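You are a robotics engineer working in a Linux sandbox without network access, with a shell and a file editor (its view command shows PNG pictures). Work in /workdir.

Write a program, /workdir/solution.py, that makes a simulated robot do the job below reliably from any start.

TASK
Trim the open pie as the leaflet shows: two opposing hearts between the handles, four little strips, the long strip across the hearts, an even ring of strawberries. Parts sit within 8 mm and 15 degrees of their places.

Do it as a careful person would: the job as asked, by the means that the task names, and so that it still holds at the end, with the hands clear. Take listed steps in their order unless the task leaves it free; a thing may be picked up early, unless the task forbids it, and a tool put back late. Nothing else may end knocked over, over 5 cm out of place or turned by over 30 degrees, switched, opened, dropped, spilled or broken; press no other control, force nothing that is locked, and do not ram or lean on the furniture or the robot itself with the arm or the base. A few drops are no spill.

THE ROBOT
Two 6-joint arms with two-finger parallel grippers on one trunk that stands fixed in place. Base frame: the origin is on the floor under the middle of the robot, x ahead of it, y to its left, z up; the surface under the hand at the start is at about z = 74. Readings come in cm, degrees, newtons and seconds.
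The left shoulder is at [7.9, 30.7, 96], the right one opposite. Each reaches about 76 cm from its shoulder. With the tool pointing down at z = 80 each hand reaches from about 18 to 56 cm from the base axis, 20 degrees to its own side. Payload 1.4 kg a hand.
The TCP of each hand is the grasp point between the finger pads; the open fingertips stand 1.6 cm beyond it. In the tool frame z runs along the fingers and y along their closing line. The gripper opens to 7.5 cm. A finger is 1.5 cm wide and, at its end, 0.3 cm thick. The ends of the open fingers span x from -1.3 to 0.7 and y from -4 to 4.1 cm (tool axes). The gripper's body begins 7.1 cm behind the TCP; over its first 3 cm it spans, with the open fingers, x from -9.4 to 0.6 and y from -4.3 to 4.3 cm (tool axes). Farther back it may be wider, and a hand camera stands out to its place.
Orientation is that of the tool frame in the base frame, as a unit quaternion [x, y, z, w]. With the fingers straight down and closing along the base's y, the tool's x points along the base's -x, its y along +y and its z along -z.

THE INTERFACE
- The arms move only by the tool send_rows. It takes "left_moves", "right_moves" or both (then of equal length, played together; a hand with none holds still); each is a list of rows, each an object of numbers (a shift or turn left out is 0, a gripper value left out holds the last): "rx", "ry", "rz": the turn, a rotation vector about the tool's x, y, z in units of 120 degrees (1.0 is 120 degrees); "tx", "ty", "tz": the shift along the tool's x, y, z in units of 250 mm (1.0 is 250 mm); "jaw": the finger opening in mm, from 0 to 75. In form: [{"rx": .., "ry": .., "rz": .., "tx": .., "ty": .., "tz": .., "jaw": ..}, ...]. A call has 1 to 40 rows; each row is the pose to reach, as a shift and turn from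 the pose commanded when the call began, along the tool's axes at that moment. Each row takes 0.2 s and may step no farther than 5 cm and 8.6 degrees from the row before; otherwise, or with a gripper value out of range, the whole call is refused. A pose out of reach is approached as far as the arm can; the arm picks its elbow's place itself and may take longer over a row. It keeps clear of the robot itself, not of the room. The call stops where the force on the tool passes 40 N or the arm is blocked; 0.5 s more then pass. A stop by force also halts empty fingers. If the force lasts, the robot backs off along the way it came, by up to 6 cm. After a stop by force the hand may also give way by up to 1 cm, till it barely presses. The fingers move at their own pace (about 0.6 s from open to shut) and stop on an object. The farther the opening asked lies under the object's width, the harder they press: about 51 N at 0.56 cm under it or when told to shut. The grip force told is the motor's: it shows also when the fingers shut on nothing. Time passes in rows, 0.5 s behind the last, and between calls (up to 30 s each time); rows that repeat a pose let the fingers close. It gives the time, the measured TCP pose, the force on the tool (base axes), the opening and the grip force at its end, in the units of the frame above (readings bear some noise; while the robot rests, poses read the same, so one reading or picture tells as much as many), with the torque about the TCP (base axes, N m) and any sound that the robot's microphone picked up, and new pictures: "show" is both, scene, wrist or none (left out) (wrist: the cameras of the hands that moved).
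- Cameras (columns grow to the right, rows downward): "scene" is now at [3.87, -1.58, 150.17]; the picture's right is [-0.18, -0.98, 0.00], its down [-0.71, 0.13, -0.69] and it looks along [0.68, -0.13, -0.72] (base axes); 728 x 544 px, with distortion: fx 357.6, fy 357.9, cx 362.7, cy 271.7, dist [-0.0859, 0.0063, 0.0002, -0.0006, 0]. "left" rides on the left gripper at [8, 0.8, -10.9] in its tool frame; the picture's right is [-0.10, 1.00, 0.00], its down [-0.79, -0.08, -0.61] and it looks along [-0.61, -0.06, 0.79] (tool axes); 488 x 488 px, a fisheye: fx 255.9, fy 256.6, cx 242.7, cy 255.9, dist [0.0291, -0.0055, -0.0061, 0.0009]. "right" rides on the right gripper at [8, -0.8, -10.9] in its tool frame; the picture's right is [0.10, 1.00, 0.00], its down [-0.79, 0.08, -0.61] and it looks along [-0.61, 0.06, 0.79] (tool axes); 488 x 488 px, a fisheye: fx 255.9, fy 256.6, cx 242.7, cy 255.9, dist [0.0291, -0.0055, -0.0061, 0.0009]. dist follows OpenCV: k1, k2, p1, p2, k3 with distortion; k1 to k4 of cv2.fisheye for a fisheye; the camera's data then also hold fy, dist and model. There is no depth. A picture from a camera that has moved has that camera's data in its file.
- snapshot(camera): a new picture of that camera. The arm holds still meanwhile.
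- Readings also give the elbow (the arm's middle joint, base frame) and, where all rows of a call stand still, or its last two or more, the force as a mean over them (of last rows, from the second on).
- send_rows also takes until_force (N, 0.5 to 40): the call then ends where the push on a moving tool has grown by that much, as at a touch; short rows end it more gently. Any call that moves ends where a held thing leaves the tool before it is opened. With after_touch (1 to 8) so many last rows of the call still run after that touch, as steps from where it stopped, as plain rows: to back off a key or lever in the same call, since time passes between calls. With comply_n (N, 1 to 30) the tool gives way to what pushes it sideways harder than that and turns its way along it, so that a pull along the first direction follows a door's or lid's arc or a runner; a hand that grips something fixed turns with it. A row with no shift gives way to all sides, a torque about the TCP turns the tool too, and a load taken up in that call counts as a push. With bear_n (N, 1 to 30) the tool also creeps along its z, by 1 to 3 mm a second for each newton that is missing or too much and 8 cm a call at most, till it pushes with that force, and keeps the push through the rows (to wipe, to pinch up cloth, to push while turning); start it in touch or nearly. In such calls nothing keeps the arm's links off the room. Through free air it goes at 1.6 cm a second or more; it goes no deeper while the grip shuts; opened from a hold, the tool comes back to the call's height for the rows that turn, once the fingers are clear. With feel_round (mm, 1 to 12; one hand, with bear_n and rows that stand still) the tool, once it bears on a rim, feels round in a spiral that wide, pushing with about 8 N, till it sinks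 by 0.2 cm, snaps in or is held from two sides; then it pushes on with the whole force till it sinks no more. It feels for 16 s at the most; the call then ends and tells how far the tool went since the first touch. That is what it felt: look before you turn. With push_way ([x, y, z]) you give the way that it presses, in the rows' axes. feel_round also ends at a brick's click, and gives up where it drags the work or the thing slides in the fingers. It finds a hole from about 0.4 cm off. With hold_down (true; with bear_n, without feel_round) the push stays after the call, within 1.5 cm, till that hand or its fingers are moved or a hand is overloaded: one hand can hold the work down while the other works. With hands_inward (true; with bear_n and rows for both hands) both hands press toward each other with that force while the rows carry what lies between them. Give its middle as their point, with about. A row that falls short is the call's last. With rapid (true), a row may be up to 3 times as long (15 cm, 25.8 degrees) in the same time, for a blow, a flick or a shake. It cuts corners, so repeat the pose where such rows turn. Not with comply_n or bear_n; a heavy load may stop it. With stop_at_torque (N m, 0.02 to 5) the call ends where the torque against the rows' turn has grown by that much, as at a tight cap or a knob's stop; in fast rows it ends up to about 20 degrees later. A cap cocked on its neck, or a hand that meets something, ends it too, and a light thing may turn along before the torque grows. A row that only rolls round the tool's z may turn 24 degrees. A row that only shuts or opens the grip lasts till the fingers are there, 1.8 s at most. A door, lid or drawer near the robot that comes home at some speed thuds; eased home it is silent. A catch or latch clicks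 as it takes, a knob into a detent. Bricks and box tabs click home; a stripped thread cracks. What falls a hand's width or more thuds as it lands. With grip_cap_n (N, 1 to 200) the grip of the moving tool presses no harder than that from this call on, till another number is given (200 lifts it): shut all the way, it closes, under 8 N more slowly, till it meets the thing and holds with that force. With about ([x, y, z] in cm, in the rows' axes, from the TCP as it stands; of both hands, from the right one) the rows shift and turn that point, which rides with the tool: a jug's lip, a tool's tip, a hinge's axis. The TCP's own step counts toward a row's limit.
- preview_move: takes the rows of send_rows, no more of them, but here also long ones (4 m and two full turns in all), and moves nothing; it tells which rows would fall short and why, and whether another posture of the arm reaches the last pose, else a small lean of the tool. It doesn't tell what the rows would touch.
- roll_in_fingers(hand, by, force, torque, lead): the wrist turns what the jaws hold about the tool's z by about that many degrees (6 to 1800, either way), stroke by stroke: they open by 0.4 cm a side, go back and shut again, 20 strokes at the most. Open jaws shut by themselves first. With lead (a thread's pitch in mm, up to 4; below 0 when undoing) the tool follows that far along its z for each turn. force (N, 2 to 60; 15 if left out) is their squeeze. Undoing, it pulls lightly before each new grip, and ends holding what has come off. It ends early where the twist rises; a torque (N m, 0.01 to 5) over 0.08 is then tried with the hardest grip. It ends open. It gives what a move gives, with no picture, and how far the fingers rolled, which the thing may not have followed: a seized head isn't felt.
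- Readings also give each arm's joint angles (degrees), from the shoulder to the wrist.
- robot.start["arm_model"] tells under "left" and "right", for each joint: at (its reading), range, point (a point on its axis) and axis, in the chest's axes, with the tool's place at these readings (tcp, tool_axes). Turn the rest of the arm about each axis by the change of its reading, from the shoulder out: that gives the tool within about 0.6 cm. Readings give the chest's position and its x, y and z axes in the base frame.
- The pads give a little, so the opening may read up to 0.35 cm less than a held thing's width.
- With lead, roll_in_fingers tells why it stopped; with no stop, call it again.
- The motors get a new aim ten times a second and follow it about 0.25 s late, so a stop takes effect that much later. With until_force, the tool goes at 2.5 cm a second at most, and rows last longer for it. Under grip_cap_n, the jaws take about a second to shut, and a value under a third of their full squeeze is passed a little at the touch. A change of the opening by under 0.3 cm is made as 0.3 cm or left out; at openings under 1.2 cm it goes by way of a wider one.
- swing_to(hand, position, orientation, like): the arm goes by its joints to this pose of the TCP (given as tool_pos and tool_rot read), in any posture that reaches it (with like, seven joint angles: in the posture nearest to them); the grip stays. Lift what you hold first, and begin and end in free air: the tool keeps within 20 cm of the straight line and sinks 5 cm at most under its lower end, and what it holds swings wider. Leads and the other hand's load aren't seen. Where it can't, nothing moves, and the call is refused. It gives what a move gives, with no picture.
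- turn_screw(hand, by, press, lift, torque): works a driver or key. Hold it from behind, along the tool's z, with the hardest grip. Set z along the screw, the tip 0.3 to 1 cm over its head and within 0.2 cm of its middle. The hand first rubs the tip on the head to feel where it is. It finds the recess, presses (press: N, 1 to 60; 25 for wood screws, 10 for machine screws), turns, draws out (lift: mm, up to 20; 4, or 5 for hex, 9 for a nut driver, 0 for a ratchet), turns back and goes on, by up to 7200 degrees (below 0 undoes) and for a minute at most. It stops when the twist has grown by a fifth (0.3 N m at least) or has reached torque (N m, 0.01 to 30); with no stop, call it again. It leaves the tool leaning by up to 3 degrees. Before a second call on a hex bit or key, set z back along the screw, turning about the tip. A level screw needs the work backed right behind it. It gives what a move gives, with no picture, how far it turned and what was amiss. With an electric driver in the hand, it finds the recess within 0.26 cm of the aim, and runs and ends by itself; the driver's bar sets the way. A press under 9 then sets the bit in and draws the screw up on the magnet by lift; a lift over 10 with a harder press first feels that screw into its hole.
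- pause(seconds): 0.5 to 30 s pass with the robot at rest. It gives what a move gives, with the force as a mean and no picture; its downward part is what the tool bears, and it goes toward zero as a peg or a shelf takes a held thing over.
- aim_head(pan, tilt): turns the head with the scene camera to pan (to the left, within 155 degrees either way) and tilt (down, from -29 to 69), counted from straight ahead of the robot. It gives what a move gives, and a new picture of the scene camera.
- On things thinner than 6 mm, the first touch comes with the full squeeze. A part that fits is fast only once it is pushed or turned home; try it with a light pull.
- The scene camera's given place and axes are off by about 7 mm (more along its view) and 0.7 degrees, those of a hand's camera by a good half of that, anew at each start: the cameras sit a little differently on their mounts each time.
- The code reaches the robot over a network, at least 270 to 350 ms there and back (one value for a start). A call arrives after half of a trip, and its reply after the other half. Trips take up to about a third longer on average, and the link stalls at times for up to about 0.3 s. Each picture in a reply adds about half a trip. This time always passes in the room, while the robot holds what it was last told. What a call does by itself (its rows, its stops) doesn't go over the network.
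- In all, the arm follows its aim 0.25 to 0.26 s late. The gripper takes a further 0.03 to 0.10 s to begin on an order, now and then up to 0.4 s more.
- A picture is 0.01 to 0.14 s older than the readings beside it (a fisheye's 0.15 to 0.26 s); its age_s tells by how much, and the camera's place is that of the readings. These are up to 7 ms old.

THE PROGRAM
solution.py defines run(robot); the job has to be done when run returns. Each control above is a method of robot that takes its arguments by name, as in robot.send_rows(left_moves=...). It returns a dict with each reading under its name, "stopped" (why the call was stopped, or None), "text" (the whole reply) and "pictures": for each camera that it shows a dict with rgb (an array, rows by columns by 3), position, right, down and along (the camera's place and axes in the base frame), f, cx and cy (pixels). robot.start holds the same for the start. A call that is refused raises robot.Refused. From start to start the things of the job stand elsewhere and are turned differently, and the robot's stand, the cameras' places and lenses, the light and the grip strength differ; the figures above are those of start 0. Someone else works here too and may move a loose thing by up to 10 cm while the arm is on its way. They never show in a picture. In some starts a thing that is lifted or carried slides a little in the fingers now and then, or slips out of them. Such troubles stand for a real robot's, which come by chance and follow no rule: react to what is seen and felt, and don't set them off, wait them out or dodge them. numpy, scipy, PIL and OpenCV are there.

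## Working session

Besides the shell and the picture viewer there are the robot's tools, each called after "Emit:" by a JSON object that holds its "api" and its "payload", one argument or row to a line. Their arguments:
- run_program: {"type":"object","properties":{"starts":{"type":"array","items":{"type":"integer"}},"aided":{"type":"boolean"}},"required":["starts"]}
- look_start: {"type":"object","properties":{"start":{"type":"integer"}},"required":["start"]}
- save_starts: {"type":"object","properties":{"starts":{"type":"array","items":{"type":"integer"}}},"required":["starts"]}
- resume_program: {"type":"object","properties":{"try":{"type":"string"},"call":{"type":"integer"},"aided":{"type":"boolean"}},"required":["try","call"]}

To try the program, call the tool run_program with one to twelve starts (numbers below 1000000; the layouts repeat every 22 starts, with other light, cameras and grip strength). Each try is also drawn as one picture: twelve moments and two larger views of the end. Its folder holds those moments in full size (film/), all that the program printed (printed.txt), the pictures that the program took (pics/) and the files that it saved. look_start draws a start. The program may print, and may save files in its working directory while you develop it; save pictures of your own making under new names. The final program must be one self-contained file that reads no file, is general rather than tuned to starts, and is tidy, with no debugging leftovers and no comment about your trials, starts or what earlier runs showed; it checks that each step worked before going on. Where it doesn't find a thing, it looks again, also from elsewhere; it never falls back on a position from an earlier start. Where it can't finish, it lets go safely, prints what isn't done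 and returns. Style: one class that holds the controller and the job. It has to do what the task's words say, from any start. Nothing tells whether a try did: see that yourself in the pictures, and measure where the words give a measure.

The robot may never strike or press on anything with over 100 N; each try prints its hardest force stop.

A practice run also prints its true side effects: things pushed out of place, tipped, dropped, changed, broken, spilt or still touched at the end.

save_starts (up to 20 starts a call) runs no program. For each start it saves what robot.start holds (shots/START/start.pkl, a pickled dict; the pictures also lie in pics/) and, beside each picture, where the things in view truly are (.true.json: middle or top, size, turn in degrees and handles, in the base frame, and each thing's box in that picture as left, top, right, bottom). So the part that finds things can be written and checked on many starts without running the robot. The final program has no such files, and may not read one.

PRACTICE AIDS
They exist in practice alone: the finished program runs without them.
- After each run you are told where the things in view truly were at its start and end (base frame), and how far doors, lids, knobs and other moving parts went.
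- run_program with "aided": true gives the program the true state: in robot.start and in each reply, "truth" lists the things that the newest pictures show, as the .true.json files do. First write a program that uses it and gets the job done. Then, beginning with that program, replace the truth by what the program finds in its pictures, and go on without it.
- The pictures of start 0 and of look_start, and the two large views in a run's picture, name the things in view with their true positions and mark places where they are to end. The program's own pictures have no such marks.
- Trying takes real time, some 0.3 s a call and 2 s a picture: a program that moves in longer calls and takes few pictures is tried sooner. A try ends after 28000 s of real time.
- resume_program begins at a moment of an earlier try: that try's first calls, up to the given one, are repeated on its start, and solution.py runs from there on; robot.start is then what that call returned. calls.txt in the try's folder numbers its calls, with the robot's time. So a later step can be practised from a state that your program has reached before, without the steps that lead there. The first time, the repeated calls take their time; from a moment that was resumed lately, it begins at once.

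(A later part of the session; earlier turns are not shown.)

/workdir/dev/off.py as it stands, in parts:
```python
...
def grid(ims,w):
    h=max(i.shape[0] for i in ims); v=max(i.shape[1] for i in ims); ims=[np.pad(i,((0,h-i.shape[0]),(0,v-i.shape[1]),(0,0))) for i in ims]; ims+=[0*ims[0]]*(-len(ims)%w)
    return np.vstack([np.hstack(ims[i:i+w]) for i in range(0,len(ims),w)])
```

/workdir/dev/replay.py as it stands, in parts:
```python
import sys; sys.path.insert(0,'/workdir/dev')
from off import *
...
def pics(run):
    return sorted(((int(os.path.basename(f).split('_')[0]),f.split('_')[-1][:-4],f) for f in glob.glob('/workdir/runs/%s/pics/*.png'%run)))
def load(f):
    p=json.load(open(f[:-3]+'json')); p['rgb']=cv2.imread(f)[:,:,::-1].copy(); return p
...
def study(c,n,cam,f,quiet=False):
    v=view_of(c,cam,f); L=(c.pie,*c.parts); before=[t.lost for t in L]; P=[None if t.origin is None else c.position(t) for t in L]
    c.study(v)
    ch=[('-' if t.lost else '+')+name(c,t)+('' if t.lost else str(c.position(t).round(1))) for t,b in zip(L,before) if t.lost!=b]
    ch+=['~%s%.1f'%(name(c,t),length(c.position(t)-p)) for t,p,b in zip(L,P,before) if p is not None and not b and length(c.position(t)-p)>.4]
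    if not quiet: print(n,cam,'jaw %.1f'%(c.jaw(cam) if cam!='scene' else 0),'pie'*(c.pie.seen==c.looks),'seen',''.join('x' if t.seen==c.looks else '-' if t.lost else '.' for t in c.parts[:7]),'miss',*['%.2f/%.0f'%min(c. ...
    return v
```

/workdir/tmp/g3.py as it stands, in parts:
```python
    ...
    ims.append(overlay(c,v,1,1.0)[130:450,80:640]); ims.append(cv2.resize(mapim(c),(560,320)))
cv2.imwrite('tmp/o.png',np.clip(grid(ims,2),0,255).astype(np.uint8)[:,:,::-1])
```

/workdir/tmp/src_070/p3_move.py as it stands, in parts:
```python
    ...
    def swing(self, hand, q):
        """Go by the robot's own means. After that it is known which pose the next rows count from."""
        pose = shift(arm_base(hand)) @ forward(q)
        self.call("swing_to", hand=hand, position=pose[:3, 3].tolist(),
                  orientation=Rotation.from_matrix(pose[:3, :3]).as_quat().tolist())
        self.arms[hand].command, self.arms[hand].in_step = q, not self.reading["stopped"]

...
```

View /workdir/tmp/wide_071.png

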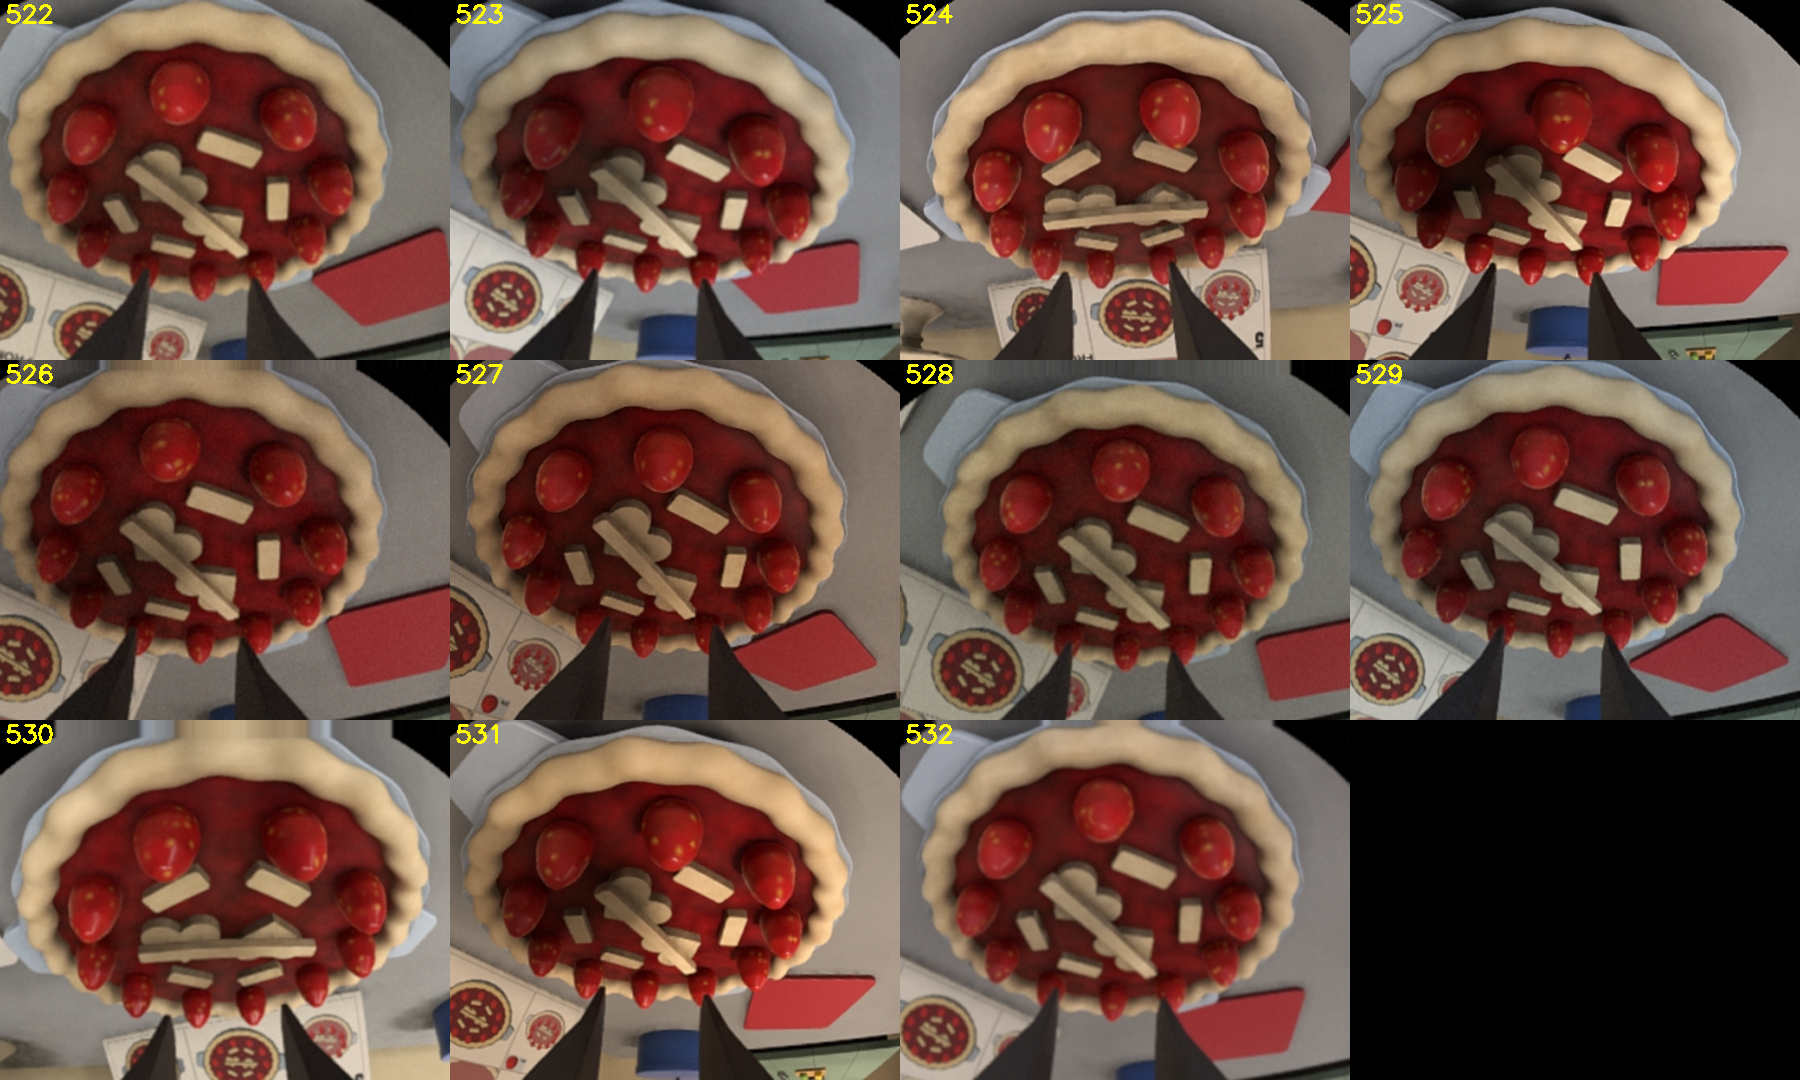

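```bash
cd /workdir && cat > tmp/blk.py <<'E'
import sys; sys.path.insert(0,'/workdir/dev')
from replay import *
ims=[]
for run in ('070_start512','070_start516','071_start526','071_start528'):
    L=[l.split() for l in open(f'runs/{run}/calls.txt')]
    sw=[int(l[0]) for l in L if l[3]=='swing_to' and int(l[0])>3]
    P=pics(run); print(run,sw)
    n=sw[0]
    print('  ',[' '.join(l) for l in L[max(n-8,0):n+1]])
    before=[p for p in P if p[0]<n and p[1]!='scene'][-3:]; after=[p for p in P if p[0]>n and p[1]!='scene'][:1]
    for k,cam,f in before+after:
        p=load(f); im=np.ascontiguousarray(p['rgb'][::-1,::-1]); im=cv2.resize(im,(380,380)); cv2.putText(im,f'{run[-3:]} {k} {cam}',(5,20),0,.6,(255,255,0),2); ims.append(im.astype(float))
        print('    ',k,cam,np.round(p['position'],1))
cv2.imwrite('tmp/o.png',np.clip(grid(ims,4),0,255).astype(np.uint8)[:,:,::-1])
E
python tmp/blk.py
```

```text
070_start512 [91, 94]
   ['84 249.7 s send_rows', '85 252.0 s send_rows', '86 254.4 s send_rows', '87 256.9 s send_rows', '88 258.7 s send_rows', '89 260.6 s send_rows', '90 263.0 s send_rows', '91 264.0 s swing_to', '92 268.0 s send_rows']
     53 right [ 53.2 -20.6  86.4]
     56 left [53.5 12.9 83.2]
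     58 right [ 53.3 -20.4  84.4]
     95 right [ 42.8 -21.   86.1]
070_start516 [100, 103, 214, 260]
   ['93 277.0 s send_rows', '94 279.2 s send_rows', '95 281.5 s send_rows', '96 284.4 s send_rows', '97 286.2 s send_rows', '98 288.2 s send_rows', '99 290.7 s send_rows', '100 291.7 s swing_to', '101 296.4 s send_rows']
     92 left [36.  40.1 87.4]
     94 left [36.1 40.4 83.7]
     97 left [36.2 40.4 87.4]
     101 left [59.5 11.1 82. ]
071_start526 [129, 132]
   ['122 354.6 s send_rows', '123 357.0 s send_rows', '124 359.4 s send_rows', '125 362.0 s send_rows', '126 363.9 s send_rows', '127 365.8 s send_rows', '128 368.3 s send_rows', '129 369.3 s swing_to', '130 373.8 s send_rows']
     110 right [ 45.3 -29.7  86.4]
     113 left [45.   0.3 84.7]
     116 right [ 45.1 -29.7  84.4]
     139 left [37.2  0.4 86.9]
071_start528 [95, 98, 121]
   ['88 255.9 s send_rows', '89 258.4 s send_rows', '90 260.8 s send_rows', '91 263.5 s send_rows', '92 265.3 s send_rows', '93 267.1 s send_rows', '94 269.5 s send_rows', '95 270.7 s swing_to', '96 274.9 s send_rows']
     61 right [ 53.  -30.1  86.3]
     64 left [54.1  5.6 81.1]
     66 right [ 53.2 -29.8  84.4]
     96 left [45.7  2.6 86.4]
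```

View /workdir/tmp/o.png

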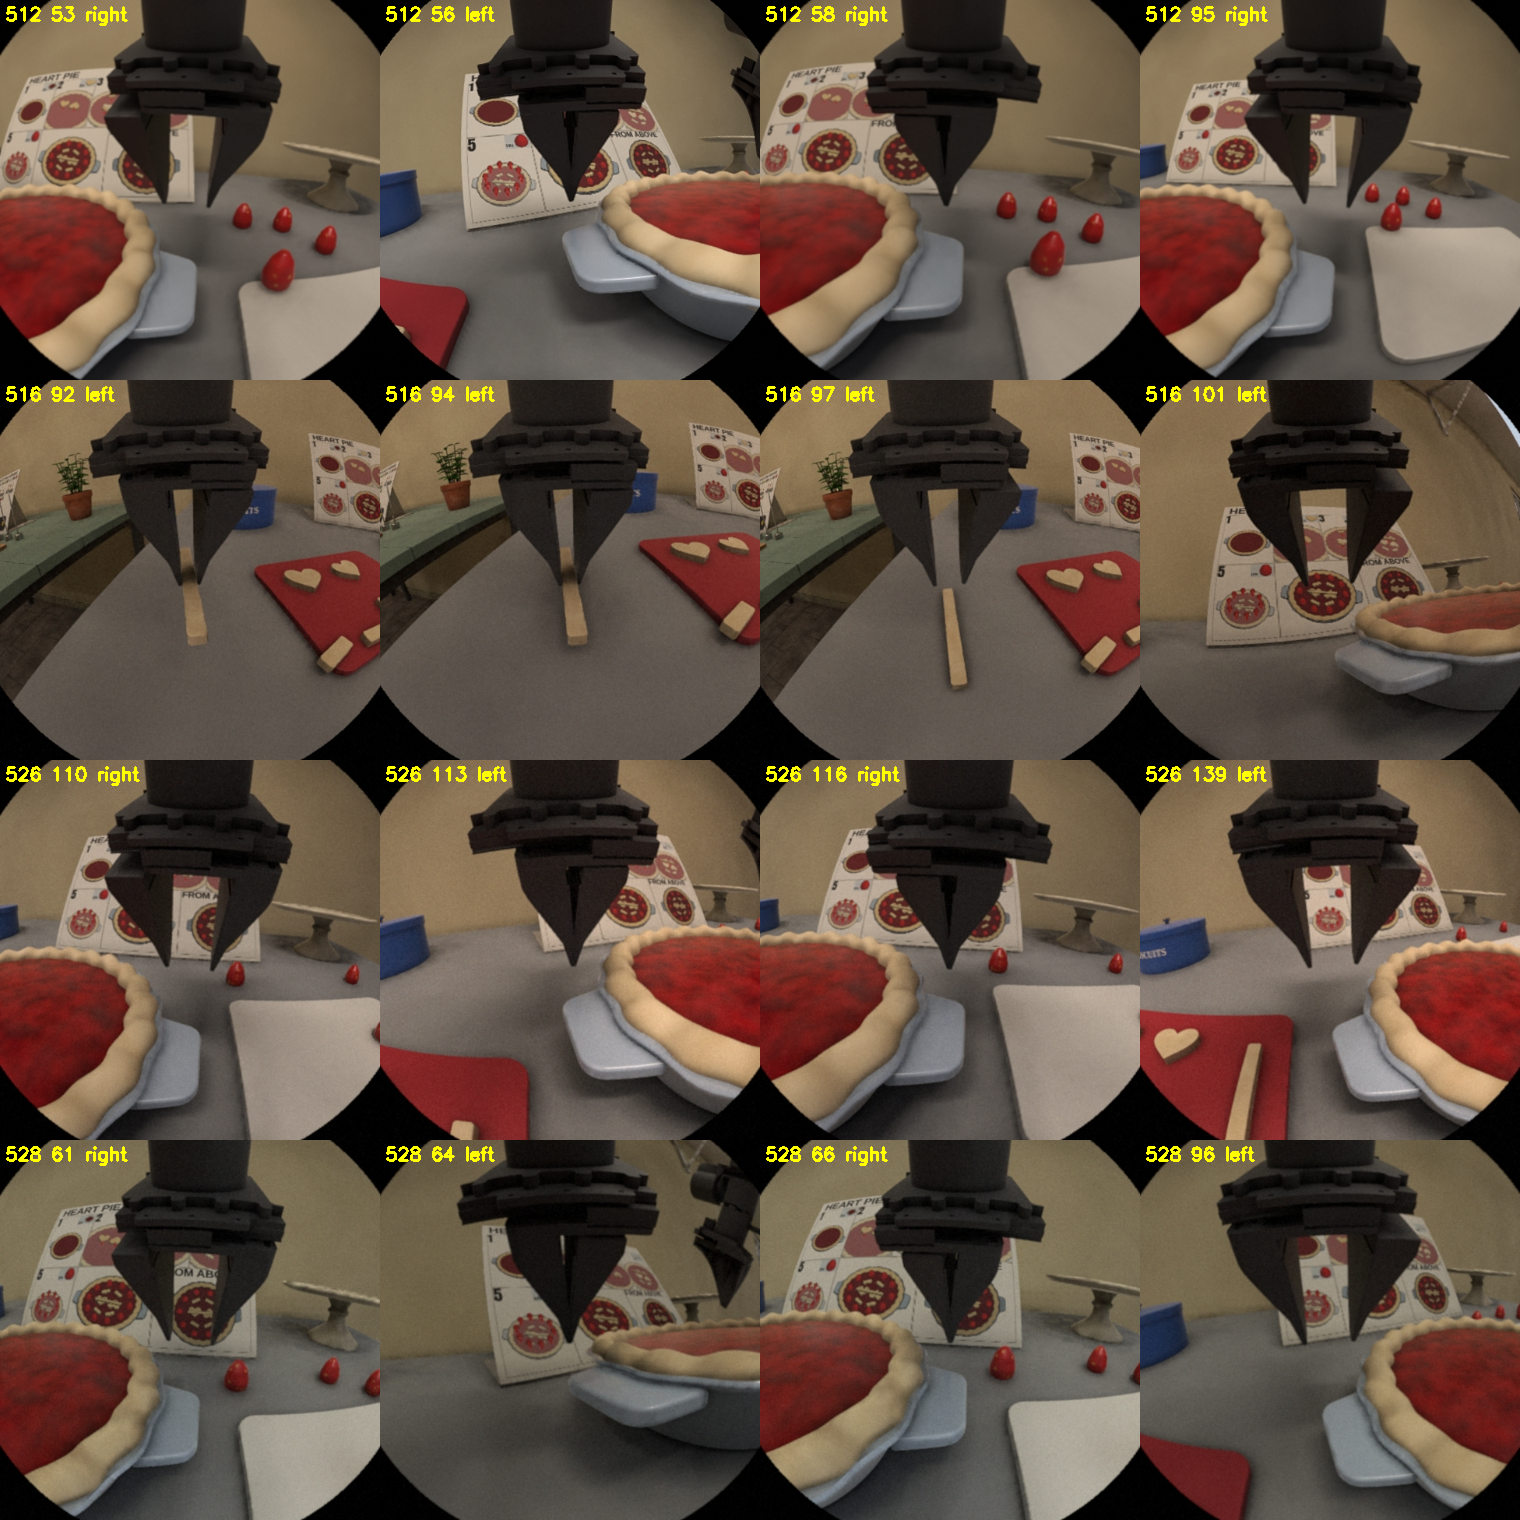

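```bash
cd /workdir && for d in runs/07[01]_start*; do echo "$d swings: $(grep swing_to $d/calls.txt | awk '$1>3{printf $1" "}') heads: $(grep aim_head $d/calls.txt | awk '{printf $1" "}')"; done; grep -n "in_step\|self.swing" solution.py; sed -n '50,104p' runs/070_start516/calls.txt | tr '\n' ';'; ls runs/070_start516/pics | sed -n '10,45p' | tr '\n' ' '
```

```text
runs/070_start511 swings:  heads: 3 20 
runs/070_start512 swings: 91 94  heads: 3 18 66 96 446 
runs/070_start513 swings:  heads: 3 19 47 73 104 429 
runs/070_start514 swings:  heads: 3 20 
runs/070_start515 swings:  heads: 3 19 80 106 129 467 
runs/070_start516 swings: 100 103 214 260  heads: 3 18 106 138 166 197 580 
runs/070_start517 swings:  heads: 3 18 45 73 105 131 525 
runs/070_start518 swings:  heads: 3 20 71 98 467 
runs/070_start519 swings: 200  heads: 3 19 91 125 155 182 512 
runs/070_start520 swings: 159  heads: 3 20 64 107 515 
runs/070_start521 swings:  heads: 3 18 62 90 416 
runs/071_start522 swings:  heads: 3 19 79 103 130 611 
runs/071_start523 swings:  heads: 3 18 69 97 419 
runs/071_start524 swings: 124  heads: 3 19 86 456 
runs/071_start525 swings:  heads: 3 19 49 80 392 
runs/071_start526 swings: 129 132  heads: 3 18 78 105 134 527 
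runs/071_start527 swings:  heads: 3 18 63 89 115 429 
runs/071_start528 swings: 95 98 121  heads: 3 19 69 100 453 
runs/071_start529 swings:  heads: 3 18 100 130 487 
runs/071_start530 swings:  heads: 3 19 62 91 125 437 
runs/071_start531 swings:  heads: 3 19 52 83 391 
runs/071_start532 swings:  heads: 3 18 77 105 131 427 
455:        arm = Record(slots=self.allot(ARM_SPREAD), mount=mount, last_look=q, lean=0.0, command=q, in_step=False,
944:        self.arms[hand].command, self.arms[hand].in_step = q, not self.reading["stopped"]
998:            arm.command, arm.in_step = q + arm.sag, False
1075:        if not arm.in_step:
1077:                self.swing(hand, self.joints(hand))
1095:                self.swing(hand, q)
1414:                if not self.arms[hand].in_step and self.joints(hand)[2] < STRETCHED:
1415:                    self.swing(hand, self.joints(hand) + ELBOW_BEND)
50 160.4 s send_rows;51 161.8 s pause;52 164.4 s send_rows;53 169.0 s send_rows;54 173.7 s send_rows;55 176.4 s send_rows;56 178.4 s send_rows;57 179.9 s send_rows;58 182.5 s send_rows;59 186.7 s send_rows;60 190.8 s send_rows;61 195.0 s send_rows;62 197.8 s send_rows;63 200.0 s send_rows;64 201.5 s send_rows;65 202.7 s send_rows;66 204.0 s pause;67 206.6 s send_rows;68 211.1 s send_rows;69 213.8 s send_rows;70 215.9 s send_rows;71 217.5 s send_rows;72 220.1 s send_rows;73 224.9 s send_rows;74 229.9 s send_rows;75 235.2 s send_rows;76 236.8 s send_rows;77 241.1 s send_rows;78 245.5 s send_rows;79 247.2 s send_rows;80 249.5 s send_rows;81 252.0 s send_rows;82 253.8 s send_rows;83 255.6 s send_rows;84 257.4 s send_rows;85 259.6 s send_rows;86 262.1 s send_rows;87 264.9 s send_rows;88 266.9 s send_rows;89 268.9 s send_rows;90 270.9 s send_rows;91 273.0 s send_rows;92 275.0 s send_rows;93 277.0 s send_rows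;94 279.2 s send_rows;95 281.5 s send_rows;96 284.4 s send_rows;97 286.2 s send_rows;98 288.2 s send_rows;99 290.7 s send_rows;100 291.7 s swing_to;101 296.4 s send_rows;102 301.0 s send_rows;103 302.0 s swing_to;104 306.1 s send_rows;006_left.png 008_left.json 008_left.png 010_left.json 010_left.png 012_left.json 012_left.png 013_left.json 013_left.png 018_right.json 018_right.png 020_right.json 020_right.png 022_right.json 022_right.png 024_right.json 024_right.png 025_right.json 025_right.png 028_scene.json 028_scene.png 029_right.json 029_right.png 031_right.json 031_right.png 037_right.json 037_right.png 039_right.json 039_right.png 040_right.json 040_right.png 044_right.json 044_right.png 046_right.json 046_right.png 047_right.json 
```

```bash
cd /workdir && sed -n '100,116p' runs/069_start53/log.txt | cut -c1-170; for x in "070_start516 214" "070_start516 260" "070_start519 200" "070_start520 159" "071_start524 124" "071_start528 121"; do set -- $x; echo "$1: $(awk -v n=$2 '$1>=n-9 && $1<=n {printf "%s %s %s; ",$1,$2,substr($4,1,5)}' runs/$1/calls.txt)"; done; grep -h -B3 "STOPPED.*held thing" runs/066_*/log.txt runs/060_*/log.txt | cut -c1-130 | head -50
```

```text
108 311.2 SLID [ 41.89 -14.4   74.  ] 88.18508750969741 False 
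112 326.5    look scene  0.5s cam [-0.05  0.   -0.    0.    0.03 -0.  ] seen 16 pie +pie
112 326.5 SURVEYED [ 42.69 -14.68  74.  ] 88.6 False 
112 326.5 MOVED PIE [ 42.69 -14.68  74.  ] home [ 61.31 -14.64  74.  ]
112 326.5 PICK heart0 left cost 1.4 at [61.21 16.09 75.18]  to [ 42.76 -11.78  78.7 ] tilt 30/30 slant -0.00 w 4.30 jaw 5.0 q [-11.  60.  51.  40.  13.  20.]
114 335.8    look left pick 0.1s cam [-0.    0.02 -0.06  0.08  0.32  0.01] seen 8 
115 338.6    look left pick 0.1s cam [ 0.01  0.01 -0.02 -0.04  0.05  0.07] seen 7 
116 340.8      settled [ 0.    0.02 -0.07]
128 357.8 STOPPED stopped in row 2 (left hand): the held thing left the tool; the commanded pose is now the measured one
129 359.2      grip True w4.30 450/1 421/10 (421/5) 501/0 441/0 413/9 (413/4) 493/1 434/3 407/14 (407/16)
130 362.0    look left pick 0.1s cam [-0.03 -0.1  -0.    0.06 -0.09 -0.04] seen 10  held True [-0.1   0.03  0.02  0.05  0.48 -1.52]
132 367.9    look left put 0.1s cam [-0.07 -0.03  0.03 -0.02 -0.07  0.03] seen 8 pie held True [-0.08  0.02  0.03  0.31  0.94 -1.25]
133 370.6    look left put 0.1s cam [-0.01  0.05 -0.03 -0.09 -0.08  0.06] seen 5 pie held True [-0.06  0.04  0.03 -0.32 -0.11 -1.08]
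134 372.8      settled [-0.1  -0.04  0.05]
134 372.8      letgo 4.07 2.0
136 377.0    look left put 0.1s cam [ 0.03 -0.06 -0.    0.02  0.15  0.06] seen 8 pie
136 377.0 PUT heart0 seen [ 42.75 -11.85  78.72] yaw -89  off [-0.01 -0.07  0.02] miss 1 0.10 2 
070_start516: 205 576.0 send_; 206 577.3 pause; 207 578.6 pause; 208 579.9 pause; 209 581.3 send_; 210 582.8 send_; 211 583.9 send_; 212 585.3 pause; 213 587.9 send_; 214 589.2 swing; 
070_start516: 251 675.8 send_; 252 677.1 send_; 253 678.5 send_; 254 679.8 pause; 255 681.2 send_; 256 682.6 send_; 257 683.9 send_; 258 685.2 pause; 259 687.8 send_; 260 689.1 swing; 
070_start519: 191 555.6 send_; 192 557.0 pause; 193 558.4 pause; 194 559.8 pause; 195 561.3 send_; 196 562.8 send_; 197 564.1 send_; 198 565.6 pause; 199 568.2 send_; 200 569.6 swing; 
070_start520: 150 415.2 send_; 151 416.4 send_; 152 417.8 pause; 153 419.2 send_; 154 420.6 send_; 155 421.8 send_; 156 423.1 pause; 157 424.4 pause; 158 427.0 send_; 159 428.2 swing; 
071_start524: 115 313.1 send_; 116 314.4 pause; 117 315.8 pause; 118 317.1 pause; 119 318.5 send_; 120 320.0 send_; 121 321.6 send_; 122 322.9 pause; 123 325.5 send_; 124 326.8 swing; 
071_start528: 112 310.2 send_; 113 311.5 pause; 114 312.8 pause; 115 314.1 pause; 116 315.3 send_; 117 316.5 send_; 118 317.7 send_; 119 319.0 pause; 120 321.6 send_; 121 322.8 swing; 
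117 339.2    look left pick 0.1s cam [ 0.03  0.04 -0.11  0.19  0.36  0.12] seen 12 
118 342.0    look left pick 0.1s cam [-0.02 -0.06  0.07 -0.14 -0.14 -0.05] seen 7 
120 346.2      settled [-0.09 -0.12  0.04]
132 364.0 STOPPED stopped in row 2 (left hand): the held thing left the tool; the commanded pose is now the measured one
--
116 345.9    look left pick 0.1s cam [ 0.05  0.03 -0.06  0.07  0.18  0.01] seen 4 
117 348.7    look left pick 0.0s cam [ 0.05  0.03  0.   -0.07  0.04 -0.02] seen 4 
120 354.7      settled [0.1  0.03 0.13]
126 362.9 STOPPED stopped in row 2 (left hand): the held thing left the tool; the commanded pose is now the measured one
--
106 320.8    look left pick 0.1s cam [-0.04  0.01  0.   -0.    0.17  0.01] seen 7 
107 323.4    look left pick 0.0s cam [-0.02  0.04 -0.02  0.06 -0.03 -0.1 ] seen 7 
110 329.3      settled [-0.11 -0.08 -0.11]
116 337.1 STOPPED stopped in row 2 (left hand): the held thing left the tool; the commanded pose is now the measured one
122 345.2 STOPPED stopped in row 2 (left hand): the held thing left the tool; the commanded pose is now the measured one
--
136 387.1    look right pick 0.0s cam [-0.05  0.16  0.1   0.31  0.   -0.07] seen 6 
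137 389.8    look right pick 0.0s cam [ 0.    0.01 -0.03  0.05 -0.06  0.06] seen 6 
141 397.4      settled [-0.24  0.06 -0.14]
149 408.1 STOPPED stopped in row 2 (right hand): the held thing left the tool; the commanded pose is now the measured one
--
114 334.6    look left pick 0.1s cam [-0.08  0.14 -0.1   0.09  0.25  0.11] seen 12 pie
115 337.3    look left pick 0.1s cam [-0.02 -0.01 -0.03  0.02 -0.04 -0.03] seen 10 
116 339.6      settled [0.12 0.01 0.1 ]
124 350.6 STOPPED stopped in row 2 (left hand): the held thing left the tool; the commanded pose is now the measured one
--
241 654.2    look right pick 0.1s cam [ 0.04  0.02  0.14  0.01 -0.19  0.02] seen 5 pie
242 656.8    look right pick 0.0s cam [-0.01 -0.02 -0.03  0.29 -0.06 -0.12] seen 6 
243 659.0      settled [-0.01  0.05  0.09]
257 677.8 STOPPED stopped in row 2 (right hand): the held thing left the tool; the commanded pose is now the measured one
--
115 347.0    look left pick 0.1s cam [-0.05 -0.09 -0.02 -0.13  0.28  0.13] seen 7 
116 349.9    look left pick 0.1s cam [ 0.01  0.01  0.03 -0.01  0.01 -0.08] seen 6 
118 354.1      settled [-0.01 -0.07 -0.02]
126 365.2 STOPPED stopped in row 2 (left hand): the held thing left the tool; the commanded pose is now the measured one
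```

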